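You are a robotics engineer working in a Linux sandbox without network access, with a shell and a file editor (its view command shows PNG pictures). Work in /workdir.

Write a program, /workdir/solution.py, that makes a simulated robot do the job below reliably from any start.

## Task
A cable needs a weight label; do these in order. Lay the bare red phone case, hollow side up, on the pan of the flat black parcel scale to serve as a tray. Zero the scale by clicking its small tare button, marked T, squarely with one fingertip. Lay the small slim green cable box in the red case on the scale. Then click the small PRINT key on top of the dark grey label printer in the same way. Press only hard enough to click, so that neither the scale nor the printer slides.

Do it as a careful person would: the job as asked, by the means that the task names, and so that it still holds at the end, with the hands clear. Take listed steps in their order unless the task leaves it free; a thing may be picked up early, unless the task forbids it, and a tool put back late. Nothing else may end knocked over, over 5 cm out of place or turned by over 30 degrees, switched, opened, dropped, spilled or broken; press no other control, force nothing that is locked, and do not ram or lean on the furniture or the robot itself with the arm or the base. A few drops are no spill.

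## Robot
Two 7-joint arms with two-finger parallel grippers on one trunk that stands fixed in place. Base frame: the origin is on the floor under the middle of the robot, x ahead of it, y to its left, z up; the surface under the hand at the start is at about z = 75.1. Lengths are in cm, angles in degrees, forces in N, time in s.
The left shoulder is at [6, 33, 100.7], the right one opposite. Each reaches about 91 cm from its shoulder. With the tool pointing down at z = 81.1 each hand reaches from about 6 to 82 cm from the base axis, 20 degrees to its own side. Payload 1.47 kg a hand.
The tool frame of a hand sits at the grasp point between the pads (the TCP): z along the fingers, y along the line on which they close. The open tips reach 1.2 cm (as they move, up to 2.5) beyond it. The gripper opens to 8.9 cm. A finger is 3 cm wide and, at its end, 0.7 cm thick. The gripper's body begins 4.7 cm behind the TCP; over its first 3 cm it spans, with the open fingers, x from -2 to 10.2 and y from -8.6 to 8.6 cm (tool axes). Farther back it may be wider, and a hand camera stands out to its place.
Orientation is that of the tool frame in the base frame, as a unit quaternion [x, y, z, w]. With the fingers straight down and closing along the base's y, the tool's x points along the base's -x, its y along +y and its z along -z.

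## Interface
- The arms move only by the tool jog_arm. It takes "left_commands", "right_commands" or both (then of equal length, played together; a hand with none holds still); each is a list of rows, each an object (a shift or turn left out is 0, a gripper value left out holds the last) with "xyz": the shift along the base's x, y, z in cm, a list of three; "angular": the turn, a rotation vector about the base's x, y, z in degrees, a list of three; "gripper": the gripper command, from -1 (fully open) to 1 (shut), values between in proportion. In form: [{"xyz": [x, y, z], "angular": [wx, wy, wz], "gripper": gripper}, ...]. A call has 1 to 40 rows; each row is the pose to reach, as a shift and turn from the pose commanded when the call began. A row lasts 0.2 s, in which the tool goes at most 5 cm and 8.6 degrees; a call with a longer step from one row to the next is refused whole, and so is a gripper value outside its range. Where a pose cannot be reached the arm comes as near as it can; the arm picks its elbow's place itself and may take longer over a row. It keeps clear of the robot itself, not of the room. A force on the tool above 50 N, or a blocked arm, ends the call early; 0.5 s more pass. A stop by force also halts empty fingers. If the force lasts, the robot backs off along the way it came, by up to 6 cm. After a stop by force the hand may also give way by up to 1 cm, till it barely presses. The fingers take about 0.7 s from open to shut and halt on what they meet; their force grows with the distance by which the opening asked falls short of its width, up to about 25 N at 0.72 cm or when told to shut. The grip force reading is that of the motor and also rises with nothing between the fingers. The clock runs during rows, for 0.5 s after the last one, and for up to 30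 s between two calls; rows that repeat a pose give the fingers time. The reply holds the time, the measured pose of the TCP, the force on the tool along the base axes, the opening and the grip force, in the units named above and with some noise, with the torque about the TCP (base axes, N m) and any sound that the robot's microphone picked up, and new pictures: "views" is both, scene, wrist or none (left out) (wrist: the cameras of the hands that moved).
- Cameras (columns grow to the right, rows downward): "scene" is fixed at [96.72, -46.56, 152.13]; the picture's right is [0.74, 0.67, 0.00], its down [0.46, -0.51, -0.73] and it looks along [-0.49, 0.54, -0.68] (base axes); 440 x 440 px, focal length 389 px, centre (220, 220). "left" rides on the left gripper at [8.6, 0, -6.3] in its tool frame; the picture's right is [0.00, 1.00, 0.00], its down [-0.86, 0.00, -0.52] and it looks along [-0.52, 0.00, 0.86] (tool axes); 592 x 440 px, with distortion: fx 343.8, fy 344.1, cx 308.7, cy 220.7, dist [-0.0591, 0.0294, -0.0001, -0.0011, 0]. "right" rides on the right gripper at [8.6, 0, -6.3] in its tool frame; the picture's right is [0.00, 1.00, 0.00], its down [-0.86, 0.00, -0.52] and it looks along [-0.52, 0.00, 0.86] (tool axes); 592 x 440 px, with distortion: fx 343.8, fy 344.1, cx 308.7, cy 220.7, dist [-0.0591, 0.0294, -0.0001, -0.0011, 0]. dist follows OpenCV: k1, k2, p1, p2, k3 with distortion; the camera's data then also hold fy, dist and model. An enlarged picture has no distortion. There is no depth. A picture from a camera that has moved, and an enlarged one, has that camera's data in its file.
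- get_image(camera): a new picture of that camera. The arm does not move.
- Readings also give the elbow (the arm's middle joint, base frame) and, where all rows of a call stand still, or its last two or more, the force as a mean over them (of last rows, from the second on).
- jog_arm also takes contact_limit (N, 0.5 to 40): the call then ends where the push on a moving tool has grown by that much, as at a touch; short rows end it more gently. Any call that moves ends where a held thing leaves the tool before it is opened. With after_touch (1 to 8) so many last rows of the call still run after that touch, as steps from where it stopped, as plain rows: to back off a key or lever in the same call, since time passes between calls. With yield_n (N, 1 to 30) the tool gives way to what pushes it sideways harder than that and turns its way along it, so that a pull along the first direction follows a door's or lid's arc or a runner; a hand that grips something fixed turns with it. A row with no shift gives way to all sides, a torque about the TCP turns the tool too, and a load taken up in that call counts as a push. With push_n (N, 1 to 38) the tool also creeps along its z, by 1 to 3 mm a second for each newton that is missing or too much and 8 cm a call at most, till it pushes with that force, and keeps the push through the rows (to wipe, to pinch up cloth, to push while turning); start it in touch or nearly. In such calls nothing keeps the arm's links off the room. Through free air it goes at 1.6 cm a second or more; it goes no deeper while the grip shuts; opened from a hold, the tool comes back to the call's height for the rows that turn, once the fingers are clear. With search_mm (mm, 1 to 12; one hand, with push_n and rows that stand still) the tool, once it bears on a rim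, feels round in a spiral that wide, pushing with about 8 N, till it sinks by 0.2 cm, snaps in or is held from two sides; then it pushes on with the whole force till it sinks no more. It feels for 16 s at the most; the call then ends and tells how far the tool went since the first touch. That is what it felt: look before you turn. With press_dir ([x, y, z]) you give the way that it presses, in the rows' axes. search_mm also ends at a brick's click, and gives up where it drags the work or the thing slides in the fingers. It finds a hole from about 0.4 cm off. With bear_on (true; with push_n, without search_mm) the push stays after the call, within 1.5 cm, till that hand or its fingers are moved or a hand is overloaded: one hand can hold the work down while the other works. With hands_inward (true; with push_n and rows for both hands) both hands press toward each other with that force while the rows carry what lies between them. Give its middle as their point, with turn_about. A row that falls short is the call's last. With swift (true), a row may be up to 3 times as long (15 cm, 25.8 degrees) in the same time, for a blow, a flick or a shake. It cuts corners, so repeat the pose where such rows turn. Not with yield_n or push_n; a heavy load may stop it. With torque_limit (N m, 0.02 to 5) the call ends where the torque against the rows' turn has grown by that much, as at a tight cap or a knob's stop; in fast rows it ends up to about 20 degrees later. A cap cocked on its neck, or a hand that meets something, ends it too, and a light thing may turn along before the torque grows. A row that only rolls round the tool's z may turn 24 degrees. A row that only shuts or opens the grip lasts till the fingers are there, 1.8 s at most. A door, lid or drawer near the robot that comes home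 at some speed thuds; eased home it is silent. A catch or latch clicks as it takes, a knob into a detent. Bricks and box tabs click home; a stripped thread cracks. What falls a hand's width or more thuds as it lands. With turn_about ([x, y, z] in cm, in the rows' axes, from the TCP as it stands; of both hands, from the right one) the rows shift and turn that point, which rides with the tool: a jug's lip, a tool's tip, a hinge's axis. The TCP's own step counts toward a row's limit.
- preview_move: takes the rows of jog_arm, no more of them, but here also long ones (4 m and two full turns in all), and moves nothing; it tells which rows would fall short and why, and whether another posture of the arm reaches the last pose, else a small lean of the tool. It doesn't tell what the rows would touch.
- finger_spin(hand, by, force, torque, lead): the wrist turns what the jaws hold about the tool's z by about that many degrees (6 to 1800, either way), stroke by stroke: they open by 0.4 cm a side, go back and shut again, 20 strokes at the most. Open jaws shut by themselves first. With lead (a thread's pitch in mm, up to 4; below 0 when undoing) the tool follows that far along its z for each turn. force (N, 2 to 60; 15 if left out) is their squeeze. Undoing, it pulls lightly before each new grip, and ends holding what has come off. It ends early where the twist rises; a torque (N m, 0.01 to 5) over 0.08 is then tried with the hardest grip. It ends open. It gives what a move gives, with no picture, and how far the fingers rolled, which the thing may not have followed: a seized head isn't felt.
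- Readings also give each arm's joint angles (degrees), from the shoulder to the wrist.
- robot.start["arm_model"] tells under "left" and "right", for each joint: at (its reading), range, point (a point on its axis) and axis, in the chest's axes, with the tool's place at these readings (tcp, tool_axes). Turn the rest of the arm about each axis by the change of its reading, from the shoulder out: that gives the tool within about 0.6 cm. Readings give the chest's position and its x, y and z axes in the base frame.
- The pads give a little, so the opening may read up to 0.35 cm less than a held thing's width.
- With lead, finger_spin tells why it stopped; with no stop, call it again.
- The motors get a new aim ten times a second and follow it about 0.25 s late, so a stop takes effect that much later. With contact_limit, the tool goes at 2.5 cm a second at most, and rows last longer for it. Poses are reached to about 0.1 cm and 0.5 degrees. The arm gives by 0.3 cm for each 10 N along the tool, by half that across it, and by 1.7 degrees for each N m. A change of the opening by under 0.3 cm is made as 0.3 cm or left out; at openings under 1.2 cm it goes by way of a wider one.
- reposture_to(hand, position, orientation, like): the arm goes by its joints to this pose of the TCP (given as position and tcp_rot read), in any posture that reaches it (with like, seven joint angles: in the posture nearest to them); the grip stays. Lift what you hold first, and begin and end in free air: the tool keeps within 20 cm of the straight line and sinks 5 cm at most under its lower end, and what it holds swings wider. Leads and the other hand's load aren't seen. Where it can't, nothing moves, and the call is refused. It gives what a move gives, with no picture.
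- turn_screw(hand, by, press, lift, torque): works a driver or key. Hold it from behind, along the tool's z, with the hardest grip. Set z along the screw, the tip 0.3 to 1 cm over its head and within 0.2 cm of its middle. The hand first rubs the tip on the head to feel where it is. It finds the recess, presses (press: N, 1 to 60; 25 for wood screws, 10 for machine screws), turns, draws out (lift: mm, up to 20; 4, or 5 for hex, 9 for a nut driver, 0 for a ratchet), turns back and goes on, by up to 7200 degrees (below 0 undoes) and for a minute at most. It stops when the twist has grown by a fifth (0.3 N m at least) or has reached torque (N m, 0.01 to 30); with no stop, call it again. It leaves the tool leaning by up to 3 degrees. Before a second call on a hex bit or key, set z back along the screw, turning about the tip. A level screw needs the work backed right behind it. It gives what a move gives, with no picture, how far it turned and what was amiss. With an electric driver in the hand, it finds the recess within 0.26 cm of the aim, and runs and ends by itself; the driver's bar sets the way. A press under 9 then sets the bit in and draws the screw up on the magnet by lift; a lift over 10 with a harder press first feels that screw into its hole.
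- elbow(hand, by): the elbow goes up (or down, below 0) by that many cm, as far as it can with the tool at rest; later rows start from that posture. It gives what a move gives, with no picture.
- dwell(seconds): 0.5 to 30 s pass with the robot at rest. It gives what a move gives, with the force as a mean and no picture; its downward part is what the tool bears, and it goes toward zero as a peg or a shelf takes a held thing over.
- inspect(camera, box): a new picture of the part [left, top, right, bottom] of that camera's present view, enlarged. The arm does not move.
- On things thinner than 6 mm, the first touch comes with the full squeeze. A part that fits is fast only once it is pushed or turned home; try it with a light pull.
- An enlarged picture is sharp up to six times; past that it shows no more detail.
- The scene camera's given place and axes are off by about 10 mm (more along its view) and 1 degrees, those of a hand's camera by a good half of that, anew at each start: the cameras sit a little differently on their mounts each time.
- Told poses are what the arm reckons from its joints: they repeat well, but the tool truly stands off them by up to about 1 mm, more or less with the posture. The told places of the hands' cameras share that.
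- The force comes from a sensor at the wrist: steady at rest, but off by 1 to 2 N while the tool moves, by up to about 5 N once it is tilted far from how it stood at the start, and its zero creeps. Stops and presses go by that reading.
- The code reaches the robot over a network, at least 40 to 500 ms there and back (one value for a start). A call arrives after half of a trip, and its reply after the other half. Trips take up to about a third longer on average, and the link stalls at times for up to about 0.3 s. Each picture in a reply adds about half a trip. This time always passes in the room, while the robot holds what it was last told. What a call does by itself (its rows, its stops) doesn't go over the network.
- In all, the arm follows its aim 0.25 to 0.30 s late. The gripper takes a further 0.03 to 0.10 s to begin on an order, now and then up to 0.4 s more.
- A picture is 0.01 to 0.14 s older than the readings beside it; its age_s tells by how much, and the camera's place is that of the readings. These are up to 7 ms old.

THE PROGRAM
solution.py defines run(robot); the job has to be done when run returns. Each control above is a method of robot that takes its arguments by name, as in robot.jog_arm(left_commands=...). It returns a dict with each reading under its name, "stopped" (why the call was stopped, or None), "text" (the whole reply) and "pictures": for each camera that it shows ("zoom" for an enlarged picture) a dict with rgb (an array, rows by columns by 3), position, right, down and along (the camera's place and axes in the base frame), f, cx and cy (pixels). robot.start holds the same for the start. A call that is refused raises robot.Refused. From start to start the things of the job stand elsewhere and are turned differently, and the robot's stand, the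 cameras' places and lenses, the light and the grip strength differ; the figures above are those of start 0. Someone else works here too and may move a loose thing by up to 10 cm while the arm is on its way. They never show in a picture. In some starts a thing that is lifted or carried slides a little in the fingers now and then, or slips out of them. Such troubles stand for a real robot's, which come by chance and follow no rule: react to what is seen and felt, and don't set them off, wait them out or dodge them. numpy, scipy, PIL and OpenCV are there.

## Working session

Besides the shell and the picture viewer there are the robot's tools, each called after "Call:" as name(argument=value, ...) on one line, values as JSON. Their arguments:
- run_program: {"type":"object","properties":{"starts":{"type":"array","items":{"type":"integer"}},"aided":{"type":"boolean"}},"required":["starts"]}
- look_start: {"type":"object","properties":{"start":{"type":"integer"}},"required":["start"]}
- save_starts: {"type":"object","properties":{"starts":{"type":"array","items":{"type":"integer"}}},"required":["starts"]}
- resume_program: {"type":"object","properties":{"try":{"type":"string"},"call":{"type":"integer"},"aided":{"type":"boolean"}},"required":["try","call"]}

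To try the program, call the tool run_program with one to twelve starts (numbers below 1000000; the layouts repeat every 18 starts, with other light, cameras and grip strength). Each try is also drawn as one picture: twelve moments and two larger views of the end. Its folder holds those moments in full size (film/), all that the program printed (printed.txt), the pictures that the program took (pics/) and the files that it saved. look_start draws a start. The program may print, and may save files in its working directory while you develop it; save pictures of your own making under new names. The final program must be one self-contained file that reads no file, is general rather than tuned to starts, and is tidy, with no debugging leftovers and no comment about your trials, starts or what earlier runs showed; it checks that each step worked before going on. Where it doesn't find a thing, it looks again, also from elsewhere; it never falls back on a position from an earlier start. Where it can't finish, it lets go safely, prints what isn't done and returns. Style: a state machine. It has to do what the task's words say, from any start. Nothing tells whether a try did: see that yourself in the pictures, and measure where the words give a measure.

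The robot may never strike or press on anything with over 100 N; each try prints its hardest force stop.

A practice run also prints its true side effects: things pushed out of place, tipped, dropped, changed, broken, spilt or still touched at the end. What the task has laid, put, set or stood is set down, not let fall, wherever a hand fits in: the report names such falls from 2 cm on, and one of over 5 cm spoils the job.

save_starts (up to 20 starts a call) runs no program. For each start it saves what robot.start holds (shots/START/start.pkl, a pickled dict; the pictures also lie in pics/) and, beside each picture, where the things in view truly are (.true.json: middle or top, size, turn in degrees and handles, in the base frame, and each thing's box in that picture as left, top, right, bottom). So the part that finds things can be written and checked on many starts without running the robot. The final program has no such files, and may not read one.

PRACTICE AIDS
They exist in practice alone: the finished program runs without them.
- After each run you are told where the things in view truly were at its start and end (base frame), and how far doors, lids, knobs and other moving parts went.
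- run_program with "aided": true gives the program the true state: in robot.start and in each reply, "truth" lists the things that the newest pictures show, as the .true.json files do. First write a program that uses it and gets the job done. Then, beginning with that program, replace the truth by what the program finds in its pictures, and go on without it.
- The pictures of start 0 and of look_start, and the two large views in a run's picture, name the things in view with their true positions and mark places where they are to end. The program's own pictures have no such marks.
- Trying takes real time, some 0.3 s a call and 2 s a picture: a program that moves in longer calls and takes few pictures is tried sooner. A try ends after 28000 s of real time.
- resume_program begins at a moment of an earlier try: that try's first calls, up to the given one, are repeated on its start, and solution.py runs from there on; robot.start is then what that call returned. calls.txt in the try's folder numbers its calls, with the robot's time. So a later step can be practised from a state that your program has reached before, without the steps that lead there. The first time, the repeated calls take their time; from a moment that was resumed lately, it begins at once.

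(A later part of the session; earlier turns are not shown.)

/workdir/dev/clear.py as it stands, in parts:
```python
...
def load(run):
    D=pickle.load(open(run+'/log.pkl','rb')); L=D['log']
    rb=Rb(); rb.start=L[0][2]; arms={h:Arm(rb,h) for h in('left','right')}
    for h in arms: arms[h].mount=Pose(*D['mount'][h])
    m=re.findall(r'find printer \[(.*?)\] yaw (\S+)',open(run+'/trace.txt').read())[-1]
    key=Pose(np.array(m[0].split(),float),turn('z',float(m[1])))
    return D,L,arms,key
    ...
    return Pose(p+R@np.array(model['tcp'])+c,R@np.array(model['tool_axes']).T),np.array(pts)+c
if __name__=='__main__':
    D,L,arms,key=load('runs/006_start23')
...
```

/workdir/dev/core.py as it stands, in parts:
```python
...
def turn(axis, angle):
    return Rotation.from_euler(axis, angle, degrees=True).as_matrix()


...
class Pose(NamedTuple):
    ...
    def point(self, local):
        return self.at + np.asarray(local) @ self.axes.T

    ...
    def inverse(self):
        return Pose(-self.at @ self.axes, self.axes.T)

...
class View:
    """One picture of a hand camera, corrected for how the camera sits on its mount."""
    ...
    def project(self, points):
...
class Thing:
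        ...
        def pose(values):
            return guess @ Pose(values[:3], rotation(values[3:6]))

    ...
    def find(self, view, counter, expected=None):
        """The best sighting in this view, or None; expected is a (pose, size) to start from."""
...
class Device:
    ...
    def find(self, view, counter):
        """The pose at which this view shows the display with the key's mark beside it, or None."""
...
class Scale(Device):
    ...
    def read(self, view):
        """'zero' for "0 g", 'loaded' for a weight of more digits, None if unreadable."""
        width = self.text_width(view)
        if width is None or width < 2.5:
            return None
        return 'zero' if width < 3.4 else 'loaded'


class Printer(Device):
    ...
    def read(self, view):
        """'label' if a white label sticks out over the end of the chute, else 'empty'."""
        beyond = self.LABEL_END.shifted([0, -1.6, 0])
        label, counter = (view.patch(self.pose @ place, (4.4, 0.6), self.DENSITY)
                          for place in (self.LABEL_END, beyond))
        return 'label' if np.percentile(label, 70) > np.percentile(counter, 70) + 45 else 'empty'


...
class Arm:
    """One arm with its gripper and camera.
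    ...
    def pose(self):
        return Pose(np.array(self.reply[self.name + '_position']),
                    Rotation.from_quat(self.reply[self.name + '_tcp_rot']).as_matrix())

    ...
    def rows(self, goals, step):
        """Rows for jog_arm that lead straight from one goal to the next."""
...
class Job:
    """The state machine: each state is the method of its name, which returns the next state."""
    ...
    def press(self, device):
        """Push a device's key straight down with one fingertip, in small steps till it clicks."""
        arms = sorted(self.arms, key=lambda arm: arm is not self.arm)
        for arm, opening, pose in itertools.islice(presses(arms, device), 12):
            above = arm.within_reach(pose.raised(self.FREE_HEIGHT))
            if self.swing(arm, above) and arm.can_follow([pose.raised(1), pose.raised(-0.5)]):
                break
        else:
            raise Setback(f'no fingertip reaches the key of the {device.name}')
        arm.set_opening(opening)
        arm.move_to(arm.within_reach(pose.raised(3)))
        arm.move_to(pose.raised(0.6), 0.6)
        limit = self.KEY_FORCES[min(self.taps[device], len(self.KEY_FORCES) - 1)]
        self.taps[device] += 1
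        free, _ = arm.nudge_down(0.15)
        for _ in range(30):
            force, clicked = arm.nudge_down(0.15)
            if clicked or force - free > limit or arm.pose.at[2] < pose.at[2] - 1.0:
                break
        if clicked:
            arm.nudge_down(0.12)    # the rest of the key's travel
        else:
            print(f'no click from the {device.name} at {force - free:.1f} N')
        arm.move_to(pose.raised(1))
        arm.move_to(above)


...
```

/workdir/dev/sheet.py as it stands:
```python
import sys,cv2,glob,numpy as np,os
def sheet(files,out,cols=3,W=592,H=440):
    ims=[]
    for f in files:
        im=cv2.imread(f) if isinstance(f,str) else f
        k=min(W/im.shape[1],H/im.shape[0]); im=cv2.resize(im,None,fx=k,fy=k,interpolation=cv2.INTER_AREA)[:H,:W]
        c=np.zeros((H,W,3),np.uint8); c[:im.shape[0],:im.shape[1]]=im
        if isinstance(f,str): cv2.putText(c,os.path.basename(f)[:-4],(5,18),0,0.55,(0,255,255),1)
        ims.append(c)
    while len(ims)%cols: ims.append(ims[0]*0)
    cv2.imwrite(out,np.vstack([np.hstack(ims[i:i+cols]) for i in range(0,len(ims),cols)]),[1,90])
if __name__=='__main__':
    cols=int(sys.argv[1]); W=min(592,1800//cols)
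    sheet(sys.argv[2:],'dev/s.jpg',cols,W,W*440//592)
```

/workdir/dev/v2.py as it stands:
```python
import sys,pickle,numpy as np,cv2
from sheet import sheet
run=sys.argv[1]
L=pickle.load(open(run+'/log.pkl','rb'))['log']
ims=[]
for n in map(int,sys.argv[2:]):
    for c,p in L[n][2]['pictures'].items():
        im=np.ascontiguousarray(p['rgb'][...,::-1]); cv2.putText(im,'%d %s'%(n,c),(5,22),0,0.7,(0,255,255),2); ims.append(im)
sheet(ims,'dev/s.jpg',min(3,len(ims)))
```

```bash
cd /workdir && c(){ cut -c1-175 | sed -E 's/\[(-?[0-9]+, ){6}-?[0-9]+\] //'; }; echo == 35; grep -B5 -A26 -m1 "SETBACK" runs/007_start35/trace.txt | c; echo == 42; grep -B7 -A8 "SETBACK" runs/007_start42/trace.txt | c; echo == 50; grep -B3 -A8 "SETBACK" runs/007_start50/trace.txt | c; echo == 34; sed -n '/-> PRESS_PRINT/,$p' runs/007_start34/trace.txt | c
```

```text
== 35
   37 jog r t 63.5 [37.68, 9.02, 80.81] F [0.4, -0.5, -0.1] w 8.0 18.7    
   38 jog r t 64.4 [37.69, 9.03, 80.8] F [0.4, -0.5, 0.0] w 8.0 18.7 PIC   
 find red case [37.62  8.96 78.76] yaw 96.6 tilt 0.5 (16.4, 8.0, 1.1) ov 1.00 vis 0.91
 hold [0.   0.   1.81] yaw 0.0 tilt 0.0
   39 jog r t 66.1 [42.34, -2.71, 80.82] F [0.2, -0.5, 0.4] w 7.6 0.1   stopped in row 6 (right hand): the held thing left the tool; the commanded
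SETBACK lay_case stopped in row 6 (right hand): the held thing left the tool; the commanded pose is now the measured one
   40 jog r t 67.6 [42.36, -2.7, 80.83] F [0.4, -0.4, 0.3] w 8.89 0.1    
   41 jog r t 69.0 [42.36, -2.73, 87.02] F [0.3, -0.7, 0.0] w 8.89 0.1    
   42 rep r t 70.9 [39.21, -5.3, 96.19] F [0.4, -0.6, 0.1] w 8.89 0.0    
   43 jog r t 71.7 [39.21, -5.29, 96.18] F [0.4, -0.4, 0.2] w 8.89 0.1 PIC   
 find red case [41.18  1.13 75.86] yaw 94.0 tilt 7.8 (16.4, 8.0, 1.1) ov 0.98 vis 1.00
STATE CHECK_CASE -> TAKE_CASE
 find red case [41.18  1.13 75.86] yaw 94.0 tilt 7.8 (16.4, 8.0, 1.1) ov 0.98 vis 1.00
   44 rep r t 73.7 [41.28, 1.39, 89.64] F [0.5, -0.4, 0.5] w 8.89 0.0    
   45 preview every row is in reach
   46 jog r t 74.6 [41.23, 1.37, 89.65] F [0.4, -0.5, 0.3] w 8.89 0.1 PIC   
 find red case [41.19  1.01 75.8 ] yaw 94.2 tilt 7.3 (16.4, 8.0, 1.1) ov 0.99 vis 0.99
 refined case [41.18  1.13 75.82] yaw 94.0 tilt 7.9 | box [27.68 22.28 74.47] yaw 108.3 tilt 2.1
   47 jog r t 76.1 [41.21, 2.01, 82.04] F [0.3, -0.3, 0.4] w 8.89 0.0    
   48 jog r t 77.0 [41.18, 1.99, 82.05] F [0.1, -0.4, 0.2] w 8.89 0.0 PIC   
 find red case [39.32  6.99 74.61] yaw 91.2 tilt 1.6 (16.4, 8.0, 1.1) ov 1.00 vis 0.34
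 find red case [39.31  6.97 74.6 ] yaw 91.2 tilt 1.5 (16.4, 8.0, 1.1) ov 1.00 vis 0.34
SETBACK take_case the red case is not where it was
   49 jog r t 78.6 [41.15, 1.93, 87.1] F [0.4, -0.3, 0.3] w 8.89 0.0    
   50 rep r t 80.3 [36.69, 3.82, 91.8] F [-0.1, -0.3, 0.3] w 8.89 0.0    
   51 jog r t 81.2 [36.7, 3.83, 91.81] F [0.2, -0.3, 0.3] w 8.89 0.1 PIC   
 find red case [39.32  7.16 74.78] yaw 91.3 tilt 0.2 (16.4, 8.0, 1.1) ov 0.99 vis 1.00
   52 rep r t 82.9 [39.32, 7.16, 88.83] F [0.1, -0.4, 0.0] w 8.89 0.1    
   53 preview every row is in reach
   54 jog r t 83.9 [39.34, 7.15, 88.83] F [0.2, -0.5, 0.5] w 8.89 0.0 PIC   
 find red case [39.36  7.07 74.84] yaw 91.4 tilt 1.4 (16.4, 8.0, 1.1) ov 0.99 vis 1.00
 refined case [39.35  7.1  75.  ] yaw 91.4 tilt 0.0 | box [27.68 22.28 74.47] yaw 108.3 tilt 2.1
== 42
 refined case [29.3  -9.45 75.55] yaw 91.0 tilt 0.0 | box [39.26 20.38 75.58] yaw 99.7 tilt 1.5
   32 jog r t 61.4 [29.29, -9.5, 81.84] F [0.0, 0.0, -0.2] w 8.88 0.0    
   33 jog r t 62.4 [29.29, -9.5, 81.88] F [0.1, -0.1, -0.3] w 8.88 0.2 PIC   
 find red case [29.3  -9.52 75.33] yaw 90.8 tilt 0.5 (16.4, 8.0, 1.1) ov 0.99 vis 1.00
 refined case [29.3  -9.51 75.55] yaw 90.9 tilt 0.0 | box [39.26 20.38 75.58] yaw 99.7 tilt 1.5
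   34 jog r t 63.6 [29.27, -9.48, 79.07] F [0.0, 0.0, 0.0] w 8.88 0.1    
   35 jog r t 66.2 [29.33, -9.48, 77.79] F [-0.2, -0.3, 1.2] w 8.88 0.0  CL stopped in row 9 (right hand): the force on the tool changed by as muc
SETBACK take_case the fingers met something on their way round the red case
   36 jog r t 68.1 [29.25, -9.53, 87.54] F [-0.1, 0.0, -0.5] w 8.88 0.1    
   37 rep r t 69.9 [32.97, -5.89, 95.49] F [0.2, 0.2, -0.2] w 8.88 0.1    
   38 jog r t 70.8 [32.97, -5.86, 95.51] F [0.2, 0.0, -0.3] w 8.88 0.0 PIC   
 find red case [31.96 -0.45 75.41] yaw 92.0 tilt 0.6 (16.4, 8.0, 1.1) ov 0.99 vis 1.00
   39 rep r t 72.7 [31.85, 2.91, 89.37] F [0.1, 0.2, -0.1] w 8.88 0.1    
   40 preview every row is in reach
   41 jog r t 73.8 [31.86, 2.85, 89.36] F [0.1, 0.1, 0.1] w 8.88 0.0 PIC   
 find red case [32.02 -0.5  75.29] yaw 91.8 tilt 1.3 (16.4, 8.0, 1.1) ov 0.99 vis 1.00
== 50
 find cable box None
 hold [0.   0.   2.95] yaw 0.0 tilt 0.0
   77 jog r t 145.2 [34.92, -3.83, 82.74] F [0.0, 0.3, -0.3] w 2.65 0.0   stopped in row 10 (right hand): the held thing left the tool; the comman
SETBACK lay_box stopped in row 10 (right hand): the held thing left the tool; the commanded pose is now the measured one
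   78 jog r t 146.9 [34.93, -3.86, 82.75] F [0.3, 0.3, -0.1] w 4.65 0.0    
   79 jog r t 148.6 [34.88, -3.82, 87.84] F [0.2, 0.4, -0.1] w 4.65 0.0    
   80 rep r t 150.5 [32.05, -6.72, 97.0] F [0.4, -0.3, 0.2] w 4.65 0.1    
   81 jog r t 152.4 [32.04, -6.72, 96.95] F [0.0, -0.3, 0.0] w 8.88 0.0    
   82 jog r t 153.5 [32.04, -6.72, 96.95] F [0.1, -0.3, 0.0] w 8.88 0.1 PIC   
 find cable box [32.32  0.24 75.84] yaw 88.8 tilt 1.2 (9.8, 3.0, 1.8) ov 0.98 vis 1.00
   83 rep r t 155.4 [42.86, -24.6, 94.52] F [0.2, 0.1, -0.1] w 8.88 0.1    
   84 jog r t 156.5 [42.85, -24.56, 94.54] F [0.3, 0.1, 0.0] w 8.88 0.1 PIC   
== 34
STATE CHECK_PRINT -> PRESS_PRINT
   102 rep l t 177.8 [76.3, 8.56, 95.23] F [0.0, -0.4, -0.1] w 8.87 0.1    
   103 preview every row is in reach
   104 jog l t 179.7 [77.91, 8.0, 86.2] F [-0.2, -0.4, 0.1] w 8.87 0.1    
   105 jog l t 181.5 [77.9, 8.01, 83.85] F [-0.5, -0.3, 0.1] w 8.87 0.0    
   106 jog l t 182.6 [77.89, 8.02, 83.66] F [-0.3, -0.5, 0.2] w 8.87 0.0    
   107 jog l t 183.8 [77.89, 8.01, 83.57] F [-0.1, -0.3, 0.2] w 8.87 0.1    
   108 jog l t 184.9 [77.92, 7.99, 83.37] F [-0.4, -0.2, 0.6] w 8.87 0.1    
   109 jog l t 186.1 [77.91, 8.01, 83.28] F [-0.4, 0.0, 0.0] w 8.87 0.1    
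   110 jog l t 187.2 [77.94, 8.0, 83.15] F [-0.6, -0.3, 1.1] w 8.87 0.0    
   111 jog l t 188.4 [77.99, 8.0, 83.07] F [-0.8, 0.1, 3.0] w 8.91 0.3    {'heard': 'click'}
   112 jog l t 189.5 [78.03, 7.98, 83.03] F [-1.1, -0.5, 3.3] w 8.91 0.6    
   113 jog l t 190.5 [77.93, 7.97, 84.18] F [-0.1, -0.4, 0.0] w 8.87 0.1    
   114 jog l t 192.4 [76.32, 8.57, 95.33] F [-0.5, -0.2, 0.5] w 8.87 0.1    
STATE PRESS_PRINT -> CHECK_PRINT
   115 rep l t 195.1 [76.65, 10.25, 100.25] F [-0.4, 0.0, 0.1] w 8.87 0.0    
   116 jog l t 196.0 [76.66, 10.24, 100.24] F [-0.2, 0.0, 0.2] w 8.87 0.1 PIC   
 find printer [82.48  6.43 83.04] yaw -90.8 tilt 0.0
 read printer label
STATE CHECK_PRINT -> DONE
   117 jog l t 198.3 [76.67, 10.25, 109.96] F [-0.6, -0.1, 0.1] w 8.87 0.1    
   118 rep l t 200.4 [30.91, 57.97, 110.01] F [-0.6, -0.4, 0.1] w 8.87 0.1    
real 187.67923402786255
```

```bash
cd /workdir && cat > dev/keys.py <<'EOF'
import sys,pickle,numpy as np
from scipy.spatial.transform import Rotation as R
for run in sys.argv[1:]:
    L=pickle.load(open(run+'/log.pkl','rb'))['log']; seq=[]
    for c,k,r in L[1:]+[('x',{},{})]:
        h='left' if 'left_commands' in k else 'right'; rows=k.get(h+'_commands',[])
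        if c=='jog_arm' and len(rows)==2 and rows[0]==rows[1] and 'xyz' in rows[0]:
            seq.append((r[h+'_position'][2],r.get(h+'_mean force',r[h+'_wrist_force'])[2],'click' in str(r.get('heard','')),np.degrees(np.arccos(-R.from_quat(r[h+'_tcp_rot']).as_matrix()[2,2])),r[h+'_gripper_width'],h))
        elif seq:
            f0=np.median([s[1] for s in seq[:3]])
            print(run[5:],seq[0][5][0],'lean %2.0f w %.1f'%seq[0][3:5],' '.join('%.2f:%.1f%s'%(s[0]-seq[0][0],s[1]-f0,'*'*s[2]) for s in seq[2:])); seq=[]
EOF
python3 dev/keys.py runs/007_*
```

```text
007_start33 r lean  0 w 8.9 -0.34:0.0 -0.53:-0.1 -0.65:0.2 -0.74:1.8 -0.86:3.4* -0.92:3.7
007_start33 l lean 18 w 8.9 -0.26:0.0 -0.47:0.1 -0.58:2.2* -0.66:2.8
007_start34 r lean  0 w 8.9 -0.25:0.0 -0.45:-0.1 -0.53:0.9 -0.63:2.5* -0.73:2.7
007_start34 l lean 12 w 8.9 -0.29:0.4 -0.38:-0.2 -0.51:0.9 -0.59:2.8* -0.63:3.1
007_start35 r lean  0 w 8.9 -0.33:0.0 -0.48:0.0 -0.60:1.4 -0.75:2.4* -0.82:2.9
007_start35 l lean 18 w 8.9 -0.36:0.2 -0.44:0.0 -0.58:0.9 -0.72:1.2* -0.75:2.2
007_start36 l lean  0 w 8.9 
007_start36 r lean  0 w 8.9 -0.20:0.0 -0.41:-0.1 -0.50:1.5 -0.59:2.5* -0.64:3.0
007_start36 r lean 36 w 8.8 -0.32:0.1 -0.49:0.0 -0.52:1.5 -0.60:2.3 -0.73:3.3* -0.77:3.5
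007_start40 l lean  0 w 8.9 -0.32:0.0 -0.41:0.0 -0.55:1.2 -0.69:2.1* -0.75:3.0
007_start40 l lean 12 w 8.9 -0.33:-0.2 -0.49:0.1 -0.54:0.5 -0.67:1.5* -0.76:2.8
007_start42 r lean  0 w 8.9 -0.33:0.0 -0.42:-0.2 -0.60:0.4 -0.72:2.4* -0.81:3.2
007_start42 l lean 26 w 8.0 -0.28:-0.1 -0.36:-0.1 -0.54:0.3 -0.57:1.1 -0.68:2.1* -0.76:2.8
007_start45 r lean  0 w 8.9 -0.35:0.0 -0.50:0.2 -0.62:1.9* -0.73:3.0
007_start45 r lean 24 w 8.9 -0.27:0.0 -0.48:0.3 -0.56:1.9* -0.65:3.2
007_start47 l lean nan w 8.9 -0.28:0.1 -0.38:-0.3 -0.49:1.5 -0.60:2.5* -0.65:3.4
007_start47 l lean 12 w 8.9 -0.31:-0.3 -0.46:0.0 -0.49:0.7 -0.63:1.5* -0.70:2.2
007_start50 r lean  0 w 8.9 -0.29:0.0 -0.40:0.0 -0.54:0.9 -0.65:1.7* -0.76:2.6
007_start50 r lean 20 w 8.9 -0.30:0.0 -0.40:0.0 -0.55:0.8 -0.61:2.5 -0.70:3.3* -0.75:3.6
007_start51 r lean  0 w 8.9 -0.33:0.1 -0.43:0.5 -0.51:0.7 -0.65:2.6* -0.72:3.3
007_start51 l lean 18 w 8.9 -0.30:0.0 -0.50:-0.1 -0.57:0.4 -0.68:1.6* -0.76:2.5
007_start52 r lean  0 w 8.9 -0.17:-0.1 -0.38:0.0 -0.51:1.4 -0.61:2.4* -0.69:2.9
007_start52 l lean 12 w 8.9 -0.33:0.1 -0.42:-0.1 -0.54:1.0 -0.61:2.3* -0.69:2.7
007_start53 r lean nan w 8.9 -0.28:0.2 -0.37:-0.1 -0.44:2.0 -0.54:2.9* -0.67:4.2
007_start53 l lean 18 w 8.9 -0.28:0.0 -0.50:-0.2 -0.58:-0.1 -0.72:1.2 -0.85:1.9* -0.87:2.8/workdir/dev/keys.py:8: RuntimeWarning: invalid value encountered in arccos
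  seq.append((r[h+'_position'][2],r.get(h+'_mean force',r[h+'_wrist_force'])[2],'click' in str(r.get('heard','')),np.degrees(np.arccos(-R.from_quat(r[h+'_tcp_rot']).as_matrix()[2,2])),r[h+'_gripper_width'],h))
```

```bash
cd /workdir && sed -n 108,116p runs/007_start34/calls.txt | cut -c1-200; cat > solution.py <<'EOF'
def run(robot):
    for i in range(4):
        r = robot.dwell(seconds=2)
        print(r['left_position'], r['left_wrist_force'])
    r = robot.get_image(camera='left')
    print([t for t in r.get('truth', []) if 'key' in str(t)])
EOF
```

```text
108 184.9 s jog_arm
109 186.1 s jog_arm
110 187.2 s jog_arm
111 188.4 s jog_arm
112 189.5 s jog_arm
113 190.5 s jog_arm
114 192.4 s jog_arm
115 195.1 s reposture_to
116 196.0 s jog_arm
```

Call:
resume_program(try="007_start34", call=112, aided=true)

```text
start 34: the program ran to its end; ended at 201 s after 5 calls; force stops 0; side effects: print key is still touched; picture: runs/008_start34/film.png
truly, at the start (base frame, cm): bare phone case middle [28.0, 13.2, 75.2], turned -132.0 degrees; parcel scale pan top [43.4, -9.2, 76.4], turned -91.0 degrees; parcel scale tare button middle [32.9, -14.5, 76.5], slid to -0.0 (shut 0.0, open 0.2); cable box middle [30.6, 48.8, 75.5], turned 67.0 degrees; red phone case top [28.0, 13.2, 74.8], turned -132.0 degrees; print key middle [82.5, 6.5, 82.8], slid to -0.0 (shut 0.0, open 0.2); parcel scale middle [41.6, -9.1, 75.5], turned -91.0 degrees; bare phone case middle [54.7, 32.7, 75.2], turned -87.0 degrees; packed phone case middle [57.0, 7.1, 75.2], turned -91.0 degrees; screen glass middle [55.4, -22.3, 75.6], turned -91.0 degrees; bare phone case middle [54.8, 42.2, 75.2], turned -93.0 degrees; customer phone middle [55.4, -22.3, 75.1],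 turned -91.0 degrees; empty yellow-topped sleeve middle [56.9, 20.1, 74.7]; sealer time dial middle [66.0, 44.5, 78.0], turned to -45.0 degrees (shut -45.0, open 45.0); curing lamp start key middle [79.0, -11.9, 80.8], slid to -0.0 (shut 0.0, open 0.2); sponge middle [54.2, -35.3, 76.2]
truly, at the end (base frame, cm): bare phone case middle [43.3, -8.9, 77.0], turned 179.0 degrees; parcel scale pan top [43.4, -9.2, 76.4], turned -91.0 degrees; parcel scale tare button middle [32.9, -14.5, 76.5], slid to -0.0 (shut 0.0, open 0.2); cable box middle [43.3, -8.9, 77.5], turned -1.0 degrees; red phone case top [43.3, -8.9, 76.6], turned 179.0 degrees; print key middle [82.5, 6.5, 82.8], slid to 0.07 (shut 0.0, open 0.2); label printer middle [84.4, 9.2, 78.7], turned -91.0 degrees; label printer lid middle [89.3, 9.2, 83.2], turned to -0.0 degrees (shut 0.0, open 105.0); label roll middle [89.3, 9.2, 79.3], turned -91.0 degrees; curing lamp drawer middle [82.0, -8.7, 75.9], slid to 0.0 (shut 0.0, open 17.5); curing lamp middle [85.6, -8.8, 77.7], turned -91.0 degrees; curing lamp start key middle [79.0, -11.9, 80.8], slid to -0.0 (shut 0.0, open 0.2); packed phone case middle [57.0, 7.1, 75.2], turned -91.0 degrees; empty yellow-topped sleeve middle [56.9, 20.1, 74.7]; bare phone case middle [54.7, 32.7, 75.2], turned -87.0 degrees; heat sealer middle [82.7, 35.5, 80.3], turned -91.0 degrees
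truly, parts that move: parcel scale tare button slides from 0 (shut) to 2 (open) mm: -0 at the start, -0 to 1.8 on the way, -0 at the end; print key slides from 0 (shut) to 2 (open) mm: -0 at the start, -0 to 0.7 on the way, 0.7 at the end; sealer time dial turns from -45 (shut) to 45 (open) degrees: -45 at the start, -45 to -45 on the way, -45 at the end; curing lamp start key slides from 0 (shut) to 2 (open) mm: -0 at the start, -0 to -0 on the way, -0 at the end; curing lamp drawer slides from 0 (shut) to 175 (open) mm: 0 at the start, 0 to 0 on the way, 0 at the end; label printer lid turns from 0 (shut) to 105 (open) degrees: -0 at the start, -0 to -0 on the way, -0 at the end; sealer arm turns from -20 (shut) to 0 (open) degrees: -20 at the start, -20 to -20 on the way, -20 at the end
[78.01, 7.97, 83.04] [-1.1, -0.3, 3.1]
[78.01, 7.97, 83.04] [-1.0, -0.3, 3.0]
[78.01, 7.97, 83.04] [-1.0, 0.0, 3.2]
[78.01, 7.97, 83.04] [-1.1, -0.1, 3.2]
[{'name': 'print key', 'centre': [82.5, 6.5, 82.8], 'handles': [[82.5, 6.5, 82.9]], 'moves': 'slides', 'axis': [0.0, 0.0, -1.0], 'now': 0.07, 'shut_open': [0.0, 0.2]}, {'name': 'curing lamp start key', 'centre': [79.0, -11.9, 80.8], 'handles': [[79.0, -11.9, 81.0]], 'moves': 'slides', 'axis': [0.0, 0.0, -1.0], 'now': -0.0, 'shut_open': [0.0, 0.2]}]
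```

```bash
cd /workdir && cat > solution.py <<'EOF'
def run(robot):
    for i in range(12):
        r = robot.jog_arm(left_commands=[{'xyz':[0,0,-0.12]}]*3, views='wrist')
        print(r['left_position'], r['left_wrist_force'], r['left_wrist_torque'], r['left_gripper_width'], r.get('heard'), [t['now'] for t in r.get('truth', []) if t['name']=='print key'], [t['centre'] for t in r.get('truth', []) if t['name']=='label printer'])
        if r['left_wrist_force'][2] > 9: break
    robot.inspect(camera='left', box=[0,220,296,440])
    robot.inspect(camera='left', box=[296,220,592,440])
    robot.get_image(camera='scene')
EOF
```

```text
(no output)
```

Call:
resume_program(try="007_start34", call=108, aided=true)

```text
start 34: the program ran to its end; ended at 204 s after 15 calls; force stops 0; side effects: print key is still touched; picture: runs/009_start34/film.png
truly, at the start (base frame, cm): bare phone case middle [28.0, 13.2, 75.2], turned -132.0 degrees; parcel scale pan top [43.4, -9.2, 76.4], turned -91.0 degrees; parcel scale tare button middle [32.9, -14.5, 76.5], slid to -0.0 (shut 0.0, open 0.2); cable box middle [30.6, 48.8, 75.5], turned 67.0 degrees; red phone case top [28.0, 13.2, 74.8], turned -132.0 degrees; print key middle [82.5, 6.5, 82.8], slid to -0.0 (shut 0.0, open 0.2); parcel scale middle [41.6, -9.1, 75.5], turned -91.0 degrees; bare phone case middle [54.7, 32.7, 75.2], turned -87.0 degrees; packed phone case middle [57.0, 7.1, 75.2], turned -91.0 degrees; screen glass middle [55.4, -22.3, 75.6], turned -91.0 degrees; bare phone case middle [54.8, 42.2, 75.2], turned -93.0 degrees; customer phone middle [55.4, -22.3, 75.1], turned -91.0 degrees; empty yellow-topped sleeve middle [56.9, 20.1, 74.7]; sealer time dial middle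 [66.0, 44.5, 78.0], turned to -45.0 degrees (shut -45.0, open 45.0); curing lamp start key middle [79.0, -11.9, 80.8], slid to -0.0 (shut 0.0, open 0.2); sponge middle [54.2, -35.3, 76.2]
truly, at the end (base frame, cm): bare phone case middle [43.3, -8.9, 77.0], turned 179.0 degrees; parcel scale pan top [43.4, -9.2, 76.4], turned -91.0 degrees; parcel scale tare button middle [32.9, -14.5, 76.5], slid to -0.0 (shut 0.0, open 0.2); cable box middle [43.3, -8.9, 77.5], turned -1.0 degrees; red phone case top [43.3, -8.9, 76.6], turned 179.0 degrees; print key middle [82.5, 6.5, 82.7], slid to 0.15 (shut 0.0, open 0.2); label printer middle [84.4, 9.2, 78.7], turned -91.0 degrees; label printer lid middle [89.3, 9.2, 83.2], turned to -0.0 degrees (shut 0.0, open 105.0); label roll middle [89.3, 9.2, 79.3], turned -91.0 degrees; curing lamp drawer middle [82.0, -8.7, 75.9], slid to 0.0 (shut 0.0, open 17.5); curing lamp middle [85.6, -8.8, 77.7], turned -91.0 degrees; curing lamp start key middle [79.0, -11.9, 80.8], slid to -0.0 (shut 0.0, open 0.2); packed phone case middle [57.0, 7.1, 75.2], turned -91.0 degrees; empty yellow-topped sleeve middle [56.9, 20.1, 74.7]; bare phone case middle [54.7, 32.7, 75.2], turned -87.0 degrees; heat sealer middle [82.7, 35.5, 80.3], turned -91.0 degrees
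truly, parts that move: parcel scale tare button slides from 0 (shut) to 2 (open) mm: -0 at the start, -0 to 1.8 on the way, -0 at the end; print key slides from 0 (shut) to 2 (open) mm: -0 at the start, -0 to 1.5 on the way, 1.5 at the end; sealer time dial turns from -45 (shut) to 45 (open) degrees: -45 at the start, -45 to -45 on the way, -45 at the end; curing lamp start key slides from 0 (shut) to 2 (open) mm: -0 at the start, -0 to -0 on the way, -0 at the end; curing lamp drawer slides from 0 (shut) to 175 (open) mm: 0 at the start, 0 to 0 on the way, 0 at the end; label printer lid turns from 0 (shut) to 105 (open) degrees: -0 at the start, -0 to -0 on the way, -0 at the end; sealer arm turns from -20 (shut) to 0 (open) degrees: -20 at the start, -20 to -20 on the way, -20 at the end
[77.91, 8.0, 83.26] [-0.5, -0.3, 0.1] [0.06, -0.09, 0.01] 8.87 None [-0.0] [[84.4, 9.2, 78.7]]
[77.91, 8.01, 83.16] [-0.4, 0.0, 0.2] [0.01, -0.07, 0.0] 8.87 None [-0.0] [[84.4, 9.2, 78.7]]
[77.96, 7.99, 83.14] [-1.3, 0.1, 2.0] [0.03, -0.16, 0.01] 8.87 None [-0.0] [[84.4, 9.2, 78.7]]
[78.02, 7.96, 83.07] [-1.0, 0.4, 2.8] [-0.03, -0.18, 0.01] 8.91 click [0.05] [[84.4, 9.2, 78.7]]
[78.07, 7.94, 83.02] [-1.2, 0.3, 2.9] [-0.03, -0.25, 0.02] 8.91 None [0.08] [[84.4, 9.2, 78.7]]
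[78.01, 7.97, 82.98] [-0.8, -0.4, 3.6] [0.01, -0.22, 0.02] 8.91 None [0.13] [[84.4, 9.2, 78.7]]
[78.06, 7.95, 82.93] [-0.5, 0.6, 4.5] [-0.04, -0.28, 0.01] 8.91 None [0.15] [[84.4, 9.2, 78.7]]
[78.07, 7.96, 82.9] [-0.6, -0.1, 4.8] [-0.05, -0.27, 0.01] 8.91 None [0.15] [[84.4, 9.2, 78.7]]
[78.19, 7.93, 82.87] [-0.2, -0.3, 6.2] [-0.06, -0.31, 0.01] 8.98 None [0.15] [[84.4, 9.2, 78.7]]
[78.21, 7.93, 82.86] [0.2, 0.0, 6.5] [-0.05, -0.29, 0.0] 8.98 None [0.15] [[84.4, 9.2, 78.7]]
[78.2, 7.93, 82.84] [-0.1, -0.4, 7.2] [-0.07, -0.4, 0.02] 8.98 None [0.15] [[84.4, 9.2, 78.7]]
[78.29, 7.9, 82.79] [0.3, -0.7, 7.7] [-0.05, -0.39, 0.02] 8.98 None [0.15] [[84.4, 9.2, 78.7]]
```

```bash
cd /workdir && sed -i 's/arm.nudge_down(0.12)    # the rest/arm.nudge_down(0.3)    # the rest/' dev/core.py && cat dev/core.py dev/wrap.py > solution.py; for d in runs/00[67]_*; do sed -n '/SURVEYED/,$p' $d/trace.txt | grep -B1 -E "find (red case|cable box) None" | grep PIC | awk -v d=$d '{print d,$1}'; done; python3 dev/v2.py runs/007_start50 73 76; grep -h " hold" runs/00[67]_*/trace.txt | sort | uniq -c
```

```text
runs/007_start34 86
runs/007_start36 80
runs/007_start36 82
runs/007_start40 84
runs/007_start42 92
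runs/007_start42 99
runs/007_start47 31
runs/007_start50 76
runs/007_start50 98
runs/007_start50 100
runs/007_start52 94
      1  hold [-0.04  0.    3.16] yaw 180.0 tilt 0.4
      2  hold [-0.07  0.    3.57] yaw 180.0 tilt 0.5
      2  hold [-0.09  0.    2.22] yaw 180.0 tilt 0.6
      1  hold [-0.19  0.    3.46] yaw 180.0 tilt 0.7
      1  hold [-0.19  0.    3.53] yaw 180.0 tilt 0.6
     35  hold [0.   0.   1.81] yaw 0.0 tilt 0.0
     10  hold [0.   0.   1.81] yaw 180.0 tilt 0.0
     12  hold [0.   0.   2.95] yaw 0.0 tilt 0.0
     31  hold [0.   0.   2.95] yaw 180.0 tilt 0.0
      1  hold [0.17 0.   3.62] yaw 0.0 tilt 0.9
      2  hold [3.53 0.   2.15] yaw 0.0 tilt 1.2
```

View /workdir/dev/s.jpg

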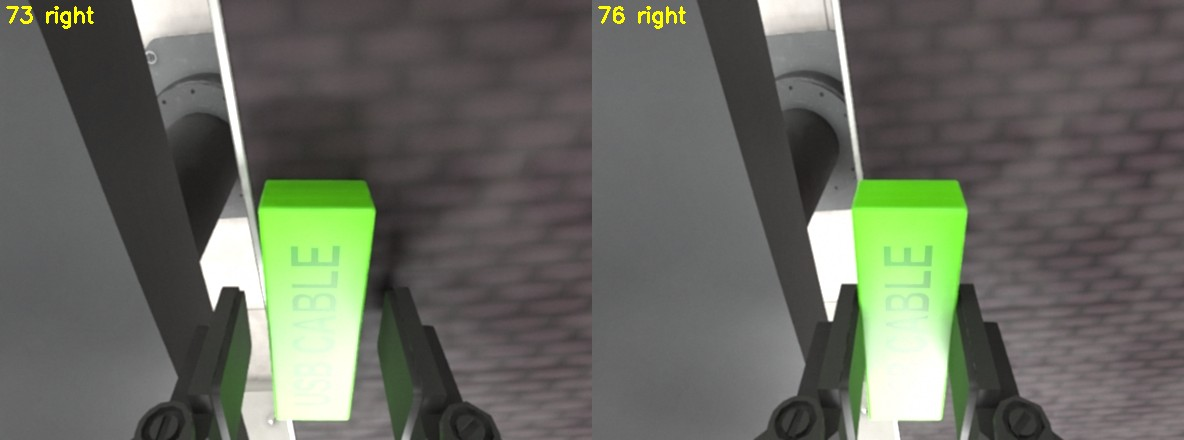

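```bash
cd /workdir && cat > dev/v3.py <<'EOF'
import sys,pickle,numpy as np,cv2
from sheet import sheet
ims=[]
for a in sys.argv[1:]:
    run,n=a.split(':'); L=pickle.load(open('runs/'+run+'/log.pkl','rb'))['log']
    for n in map(int,n.split(',')):
        for c,p in L[n][2]['pictures'].items():
            im=np.ascontiguousarray(p['rgb'][...,::-1]); cv2.putText(im,'%s %d %s'%(run,n,c),(5,22),0,0.7,(0,255,255),2); ims.append(im)
sheet(ims,'dev/s.jpg',min(4,len(ims)),450,334)
EOF
python3 dev/v3.py 007_start34:86 007_start36:80,82 007_start40:84 007_start42:92,99 007_start47:31 007_start52:94; sed -n '/SURVEYED/,$p' runs/007_start47/trace.txt | grep -A12 " 31 jog" | cut -c1-130
```

```text
   31 jog l t 64.1 [37.85, 32.98, 81.1] [1, -12, -1, 159, -1, 32, -88] F [0.2, 0.4, 0.6] w 8.88 0.1 PIC   
 find red case None
 find red case [31.25 32.05 74.48] yaw 92.4 tilt 0.2 (16.4, 8.0, 1.1) ov 0.99 vis 0.81
SETBACK take_case the red case is not where it was
   32 jog l t 66.2 [37.86, 32.9, 86.81] [2, -21, -1, 156, -1, 45, -88] F [0.3, -0.2, 0.5] w 8.88 0.0    
   33 rep l t 69.0 [36.5, 31.81, 94.46] [2, -36, 0, 154, 0, 57, 0] F [0.2, 0.0, 0.4] w 8.88 0.1    
   34 jog l t 70.2 [36.5, 31.82, 94.43] [2, -36, 0, 154, 0, 57, 0] F [0.2, -0.2, 0.2] w 8.88 0.0 PIC   
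 find red case [31.29 32.07 74.8 ] yaw 92.7 tilt 1.5 (16.4, 8.0, 1.1) ov 0.99 vis 1.00
   35 rep l t 73.2 [31.29, 32.06, 88.61] [3, -40, -1, 165, 0, 55, -85] F [0.5, -0.1, 0.6] w 8.88 0.0    
   36 preview every row is in reach
   37 jog l t 74.7 [31.31, 32.06, 88.62] [3, -40, -1, 165, 0, 55, -85] F [0.4, 0.0, 0.5] w 8.88 0.0 PIC   
 find red case [31.39 32.03 74.58] yaw 92.3 tilt 0.8 (16.4, 8.0, 1.1) ov 0.99 vis 1.00
 refined case [31.36 31.98 74.8 ] yaw 92.5 tilt 0.0 | box [22.21 51.4  74.42] yaw 148.6 tilt 1.5
```

View /workdir/dev/s.jpg

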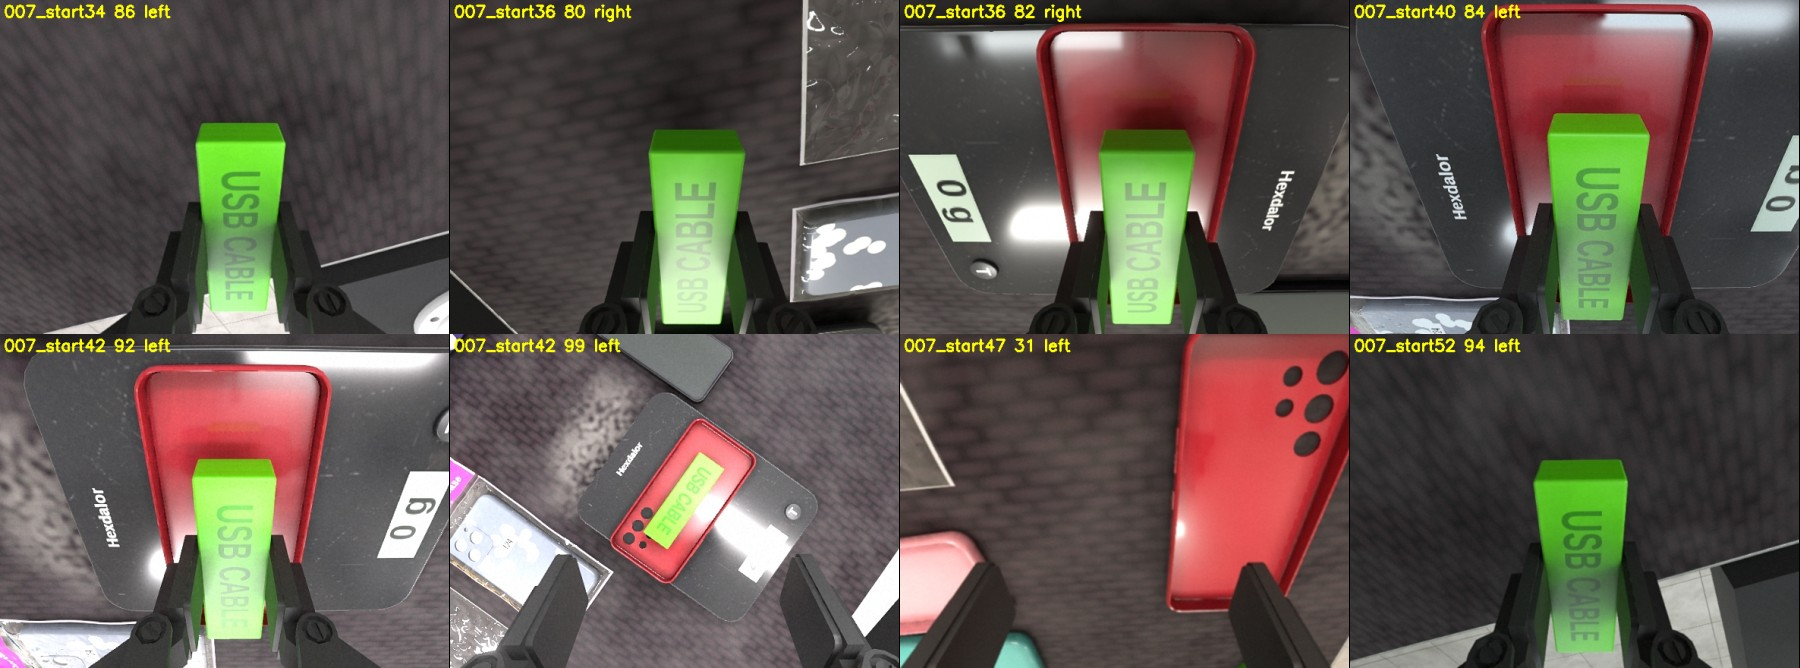

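```bash
cd /workdir && cat > dev/mkbench.py <<'EOF'
# collect (picture, thing, pose) cases from the logs
import sys,re,pickle,glob,numpy as np
from clear import *
def pose_of(l):
    m=re.search(r'\[(.*?)\] yaw (\S+) tilt (\S+)',l); return Pose(np.array(m.group(1).split(),float),turn('z',float(m.group(2)))),float(m.group(3))
B=[]
for run in sys.argv[1:]:
    try: D,L,arms,key=load(run)
    except Exception as e: print(run,e); continue
    last={}; lines=open(run+'/trace.txt').read().split('SURVEYED')[1].splitlines(); done=set()
    for i,l in enumerate(lines):
        m=re.match(r'\s+(\d+) jog (.) .*PIC',l)
        if m:
            n=int(m.group(1)); a=arms['left' if m.group(2)=='l' else 'right']; a.reply=L[n][2]
        for t in 'red case','cable box':
            if l.startswith(' find '+t) and (n,t) not in done:
                done.add((n,t))
                close=a.pose.at[2]-D['counter']<16 and a.pose.tilt<15
                if 'None' in l:
                    if 'SETBACK' in lines[i+2] or t not in last: continue
                    p,tool=last[t]
                    if lines[i+1].startswith(' hold'): p=a.pose@tool.inverse()@p
                else:
                    p,tilt=pose_of(l); last[t]=(p,a.pose)
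                B.append(dict(run=run[5:],n=n,thing=t,pose=tuple(p),close=close,hand=a.name,reply=L[n][2],mount=tuple(a.mount),counter=D['counter']))
pickle.dump(B,open('dev/bench.pkl','wb')); print(len(B))
EOF
python3 dev/mkbench.py runs/00[67]_*; cat > dev/bench.py <<'EOF'
import pickle,sys,numpy as np
from core import *
from multiprocessing import Pool
cv2.setNumThreads(1)
class Rb: pass
B=pickle.load(open('dev/bench.pkl','rb'))
def setup(b):
    rb=Rb(); rb.start=b['reply']; job=Job(rb); a=Arm(rb,b['hand']); a.mount=Pose(*b['mount'])
    return (job.case if b['thing'][0]=='r' else job.box),View(b['reply']['pictures'][a.name],a),Pose(*b['pose'])
def one(i):
    b=B[i]; t,v,p=setup(b)
    s=t.find(v,b['counter'],(p,t.sizes[0]) if b['close'] else None)
    return (s.overlap,s.visible,np.linalg.norm((s.pose.at-p.at)[:2]),s.pose.at[2]-p.at[2],s.pose.tilt,s.size[1]) if s else (0,0,0,0,0,0)
if __name__=='__main__':
    R=np.array(Pool().map(one,range(len(B))))
    for t in 'red case','cable box':
        for c in True,False:
            I=[i for i,b in enumerate(B) if b['thing']==t and b['close']==c]; r=R[I]
            print(t,'close' if c else 'far',len(I),'none',(r[:,0]==0).sum(),'ov pct',np.percentile(r[r[:,0]>0,0],[0,2,10,50]).round(3),'tilt',np.percentile(r[:,4],[50,90,98]).round(1))
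            for i in I:
                if R[i,0]<0.93 or R[i,2]>0.3 or R[i,4]>3.5: print('    ',B[i]['run'],B[i]['n'],R[i].round(2))
EOF
nproc; time OMP_NUM_THREADS=1 python3 dev/bench.py; cat > dev/px.py <<'EOF'
from bench import *
for run,n in [('007_start34',86),('007_start36',80),('007_start40',84),('007_start42',92),('007_start42',99),('007_start50',76),('007_start52',94)]:
    for b in B:
        if b['run']==run and b['n']==n and b['thing'][0]=='c':
            t,v,p=setup(b); px=v.project(p.point([[x,1.2,1.8] for x in(-4.4,-2,0,2,4.4)])).round().astype(int)
            print(run,n,[v.rgb[y,x].tolist() for x,y in px], 'pad',v.rgb[370,264].tolist(),v.rgb[370,362].tolist())
EOF
python3 dev/px.py
```

```text
403
2
red case close 119 none 0 ov pct [0.986 0.988 0.99  0.993] tilt [0.5 1.2 1.8]
     007_start35 46 [0.99 0.99 0.01 0.04 7.57 8.  ]
red case far 104 none 0 ov pct [0.972 0.974 0.978 0.985] tilt [0.5 1.4 2. ]
     007_start35 43 [0.98 1.   0.   0.   7.85 8.  ]
cable box close 122 none 9 ov pct [0.887 0.951 0.965 0.985] tilt [0.5 1.2 2. ]
     006_start23 80 [ 0.99  0.87  0.   -0.    7.53  3.  ]
     006_start23 82 [ 0.99  0.87  0.   -0.    7.45  3.  ]
     007_start34 86 [0. 0. 0. 0. 0. 0.]
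     007_start36 80 [0. 0. 0. 0. 0. 0.]
     007_start36 82 [0. 0. 0. 0. 0. 0.]
     007_start40 84 [0. 0. 0. 0. 0. 0.]
     007_start42 92 [0. 0. 0. 0. 0. 0.]
     007_start50 73 [ 0.89  1.    0.   -0.    1.12  3.  ]
     007_start50 76 [0. 0. 0. 0. 0. 0.]
     007_start50 98 [0. 0. 0. 0. 0. 0.]
     007_start50 100 [0. 0. 0. 0. 0. 0.]
     007_start52 94 [0. 0. 0. 0. 0. 0.]
cable box far 58 none 1 ov pct [0.941 0.947 0.971 0.982] tilt [0.6 1.7 3.1]
     007_start42 99 [0. 0. 0. 0. 0. 0.]
     007_start42 101 [ 0.95  1.    0.   -0.    4.25  3.  ]
007_start34 86 [[123, 245, 57], [97, 187, 59], [98, 138, 92], [144, 221, 121], [179, 255, 145]] pad [62, 89, 52] [58, 86, 48]
007_start36 80 [[219, 255, 191], [215, 255, 192], [180, 212, 163], [144, 207, 115], [111, 203, 65]] pad [50, 86, 34] [185, 227, 163]
007_start40 84 [[110, 215, 57], [94, 178, 64], [98, 145, 93], [111, 169, 99], [121, 191, 101]] pad [39, 73, 31] [104, 161, 93]
007_start42 92 [[192, 255, 125], [165, 251, 123], [175, 220, 158], [198, 254, 173], [209, 255, 174]] pad [87, 114, 64] [68, 105, 54]
real	0m6.566s
user	0m10.921s
sys	0m1.231s
Traceback (most recent call last):
  File "/workdir/dev/px.py", line 6, in <module>
    print(run,n,[v.rgb[y,x].tolist() for x,y in px], 'pad',v.rgb[370,264].tolist(),v.rgb[370,362].tolist())
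                 ~~~~~^^^^^
IndexError: index 669 is out of bounds for axis 0 with size 440
```

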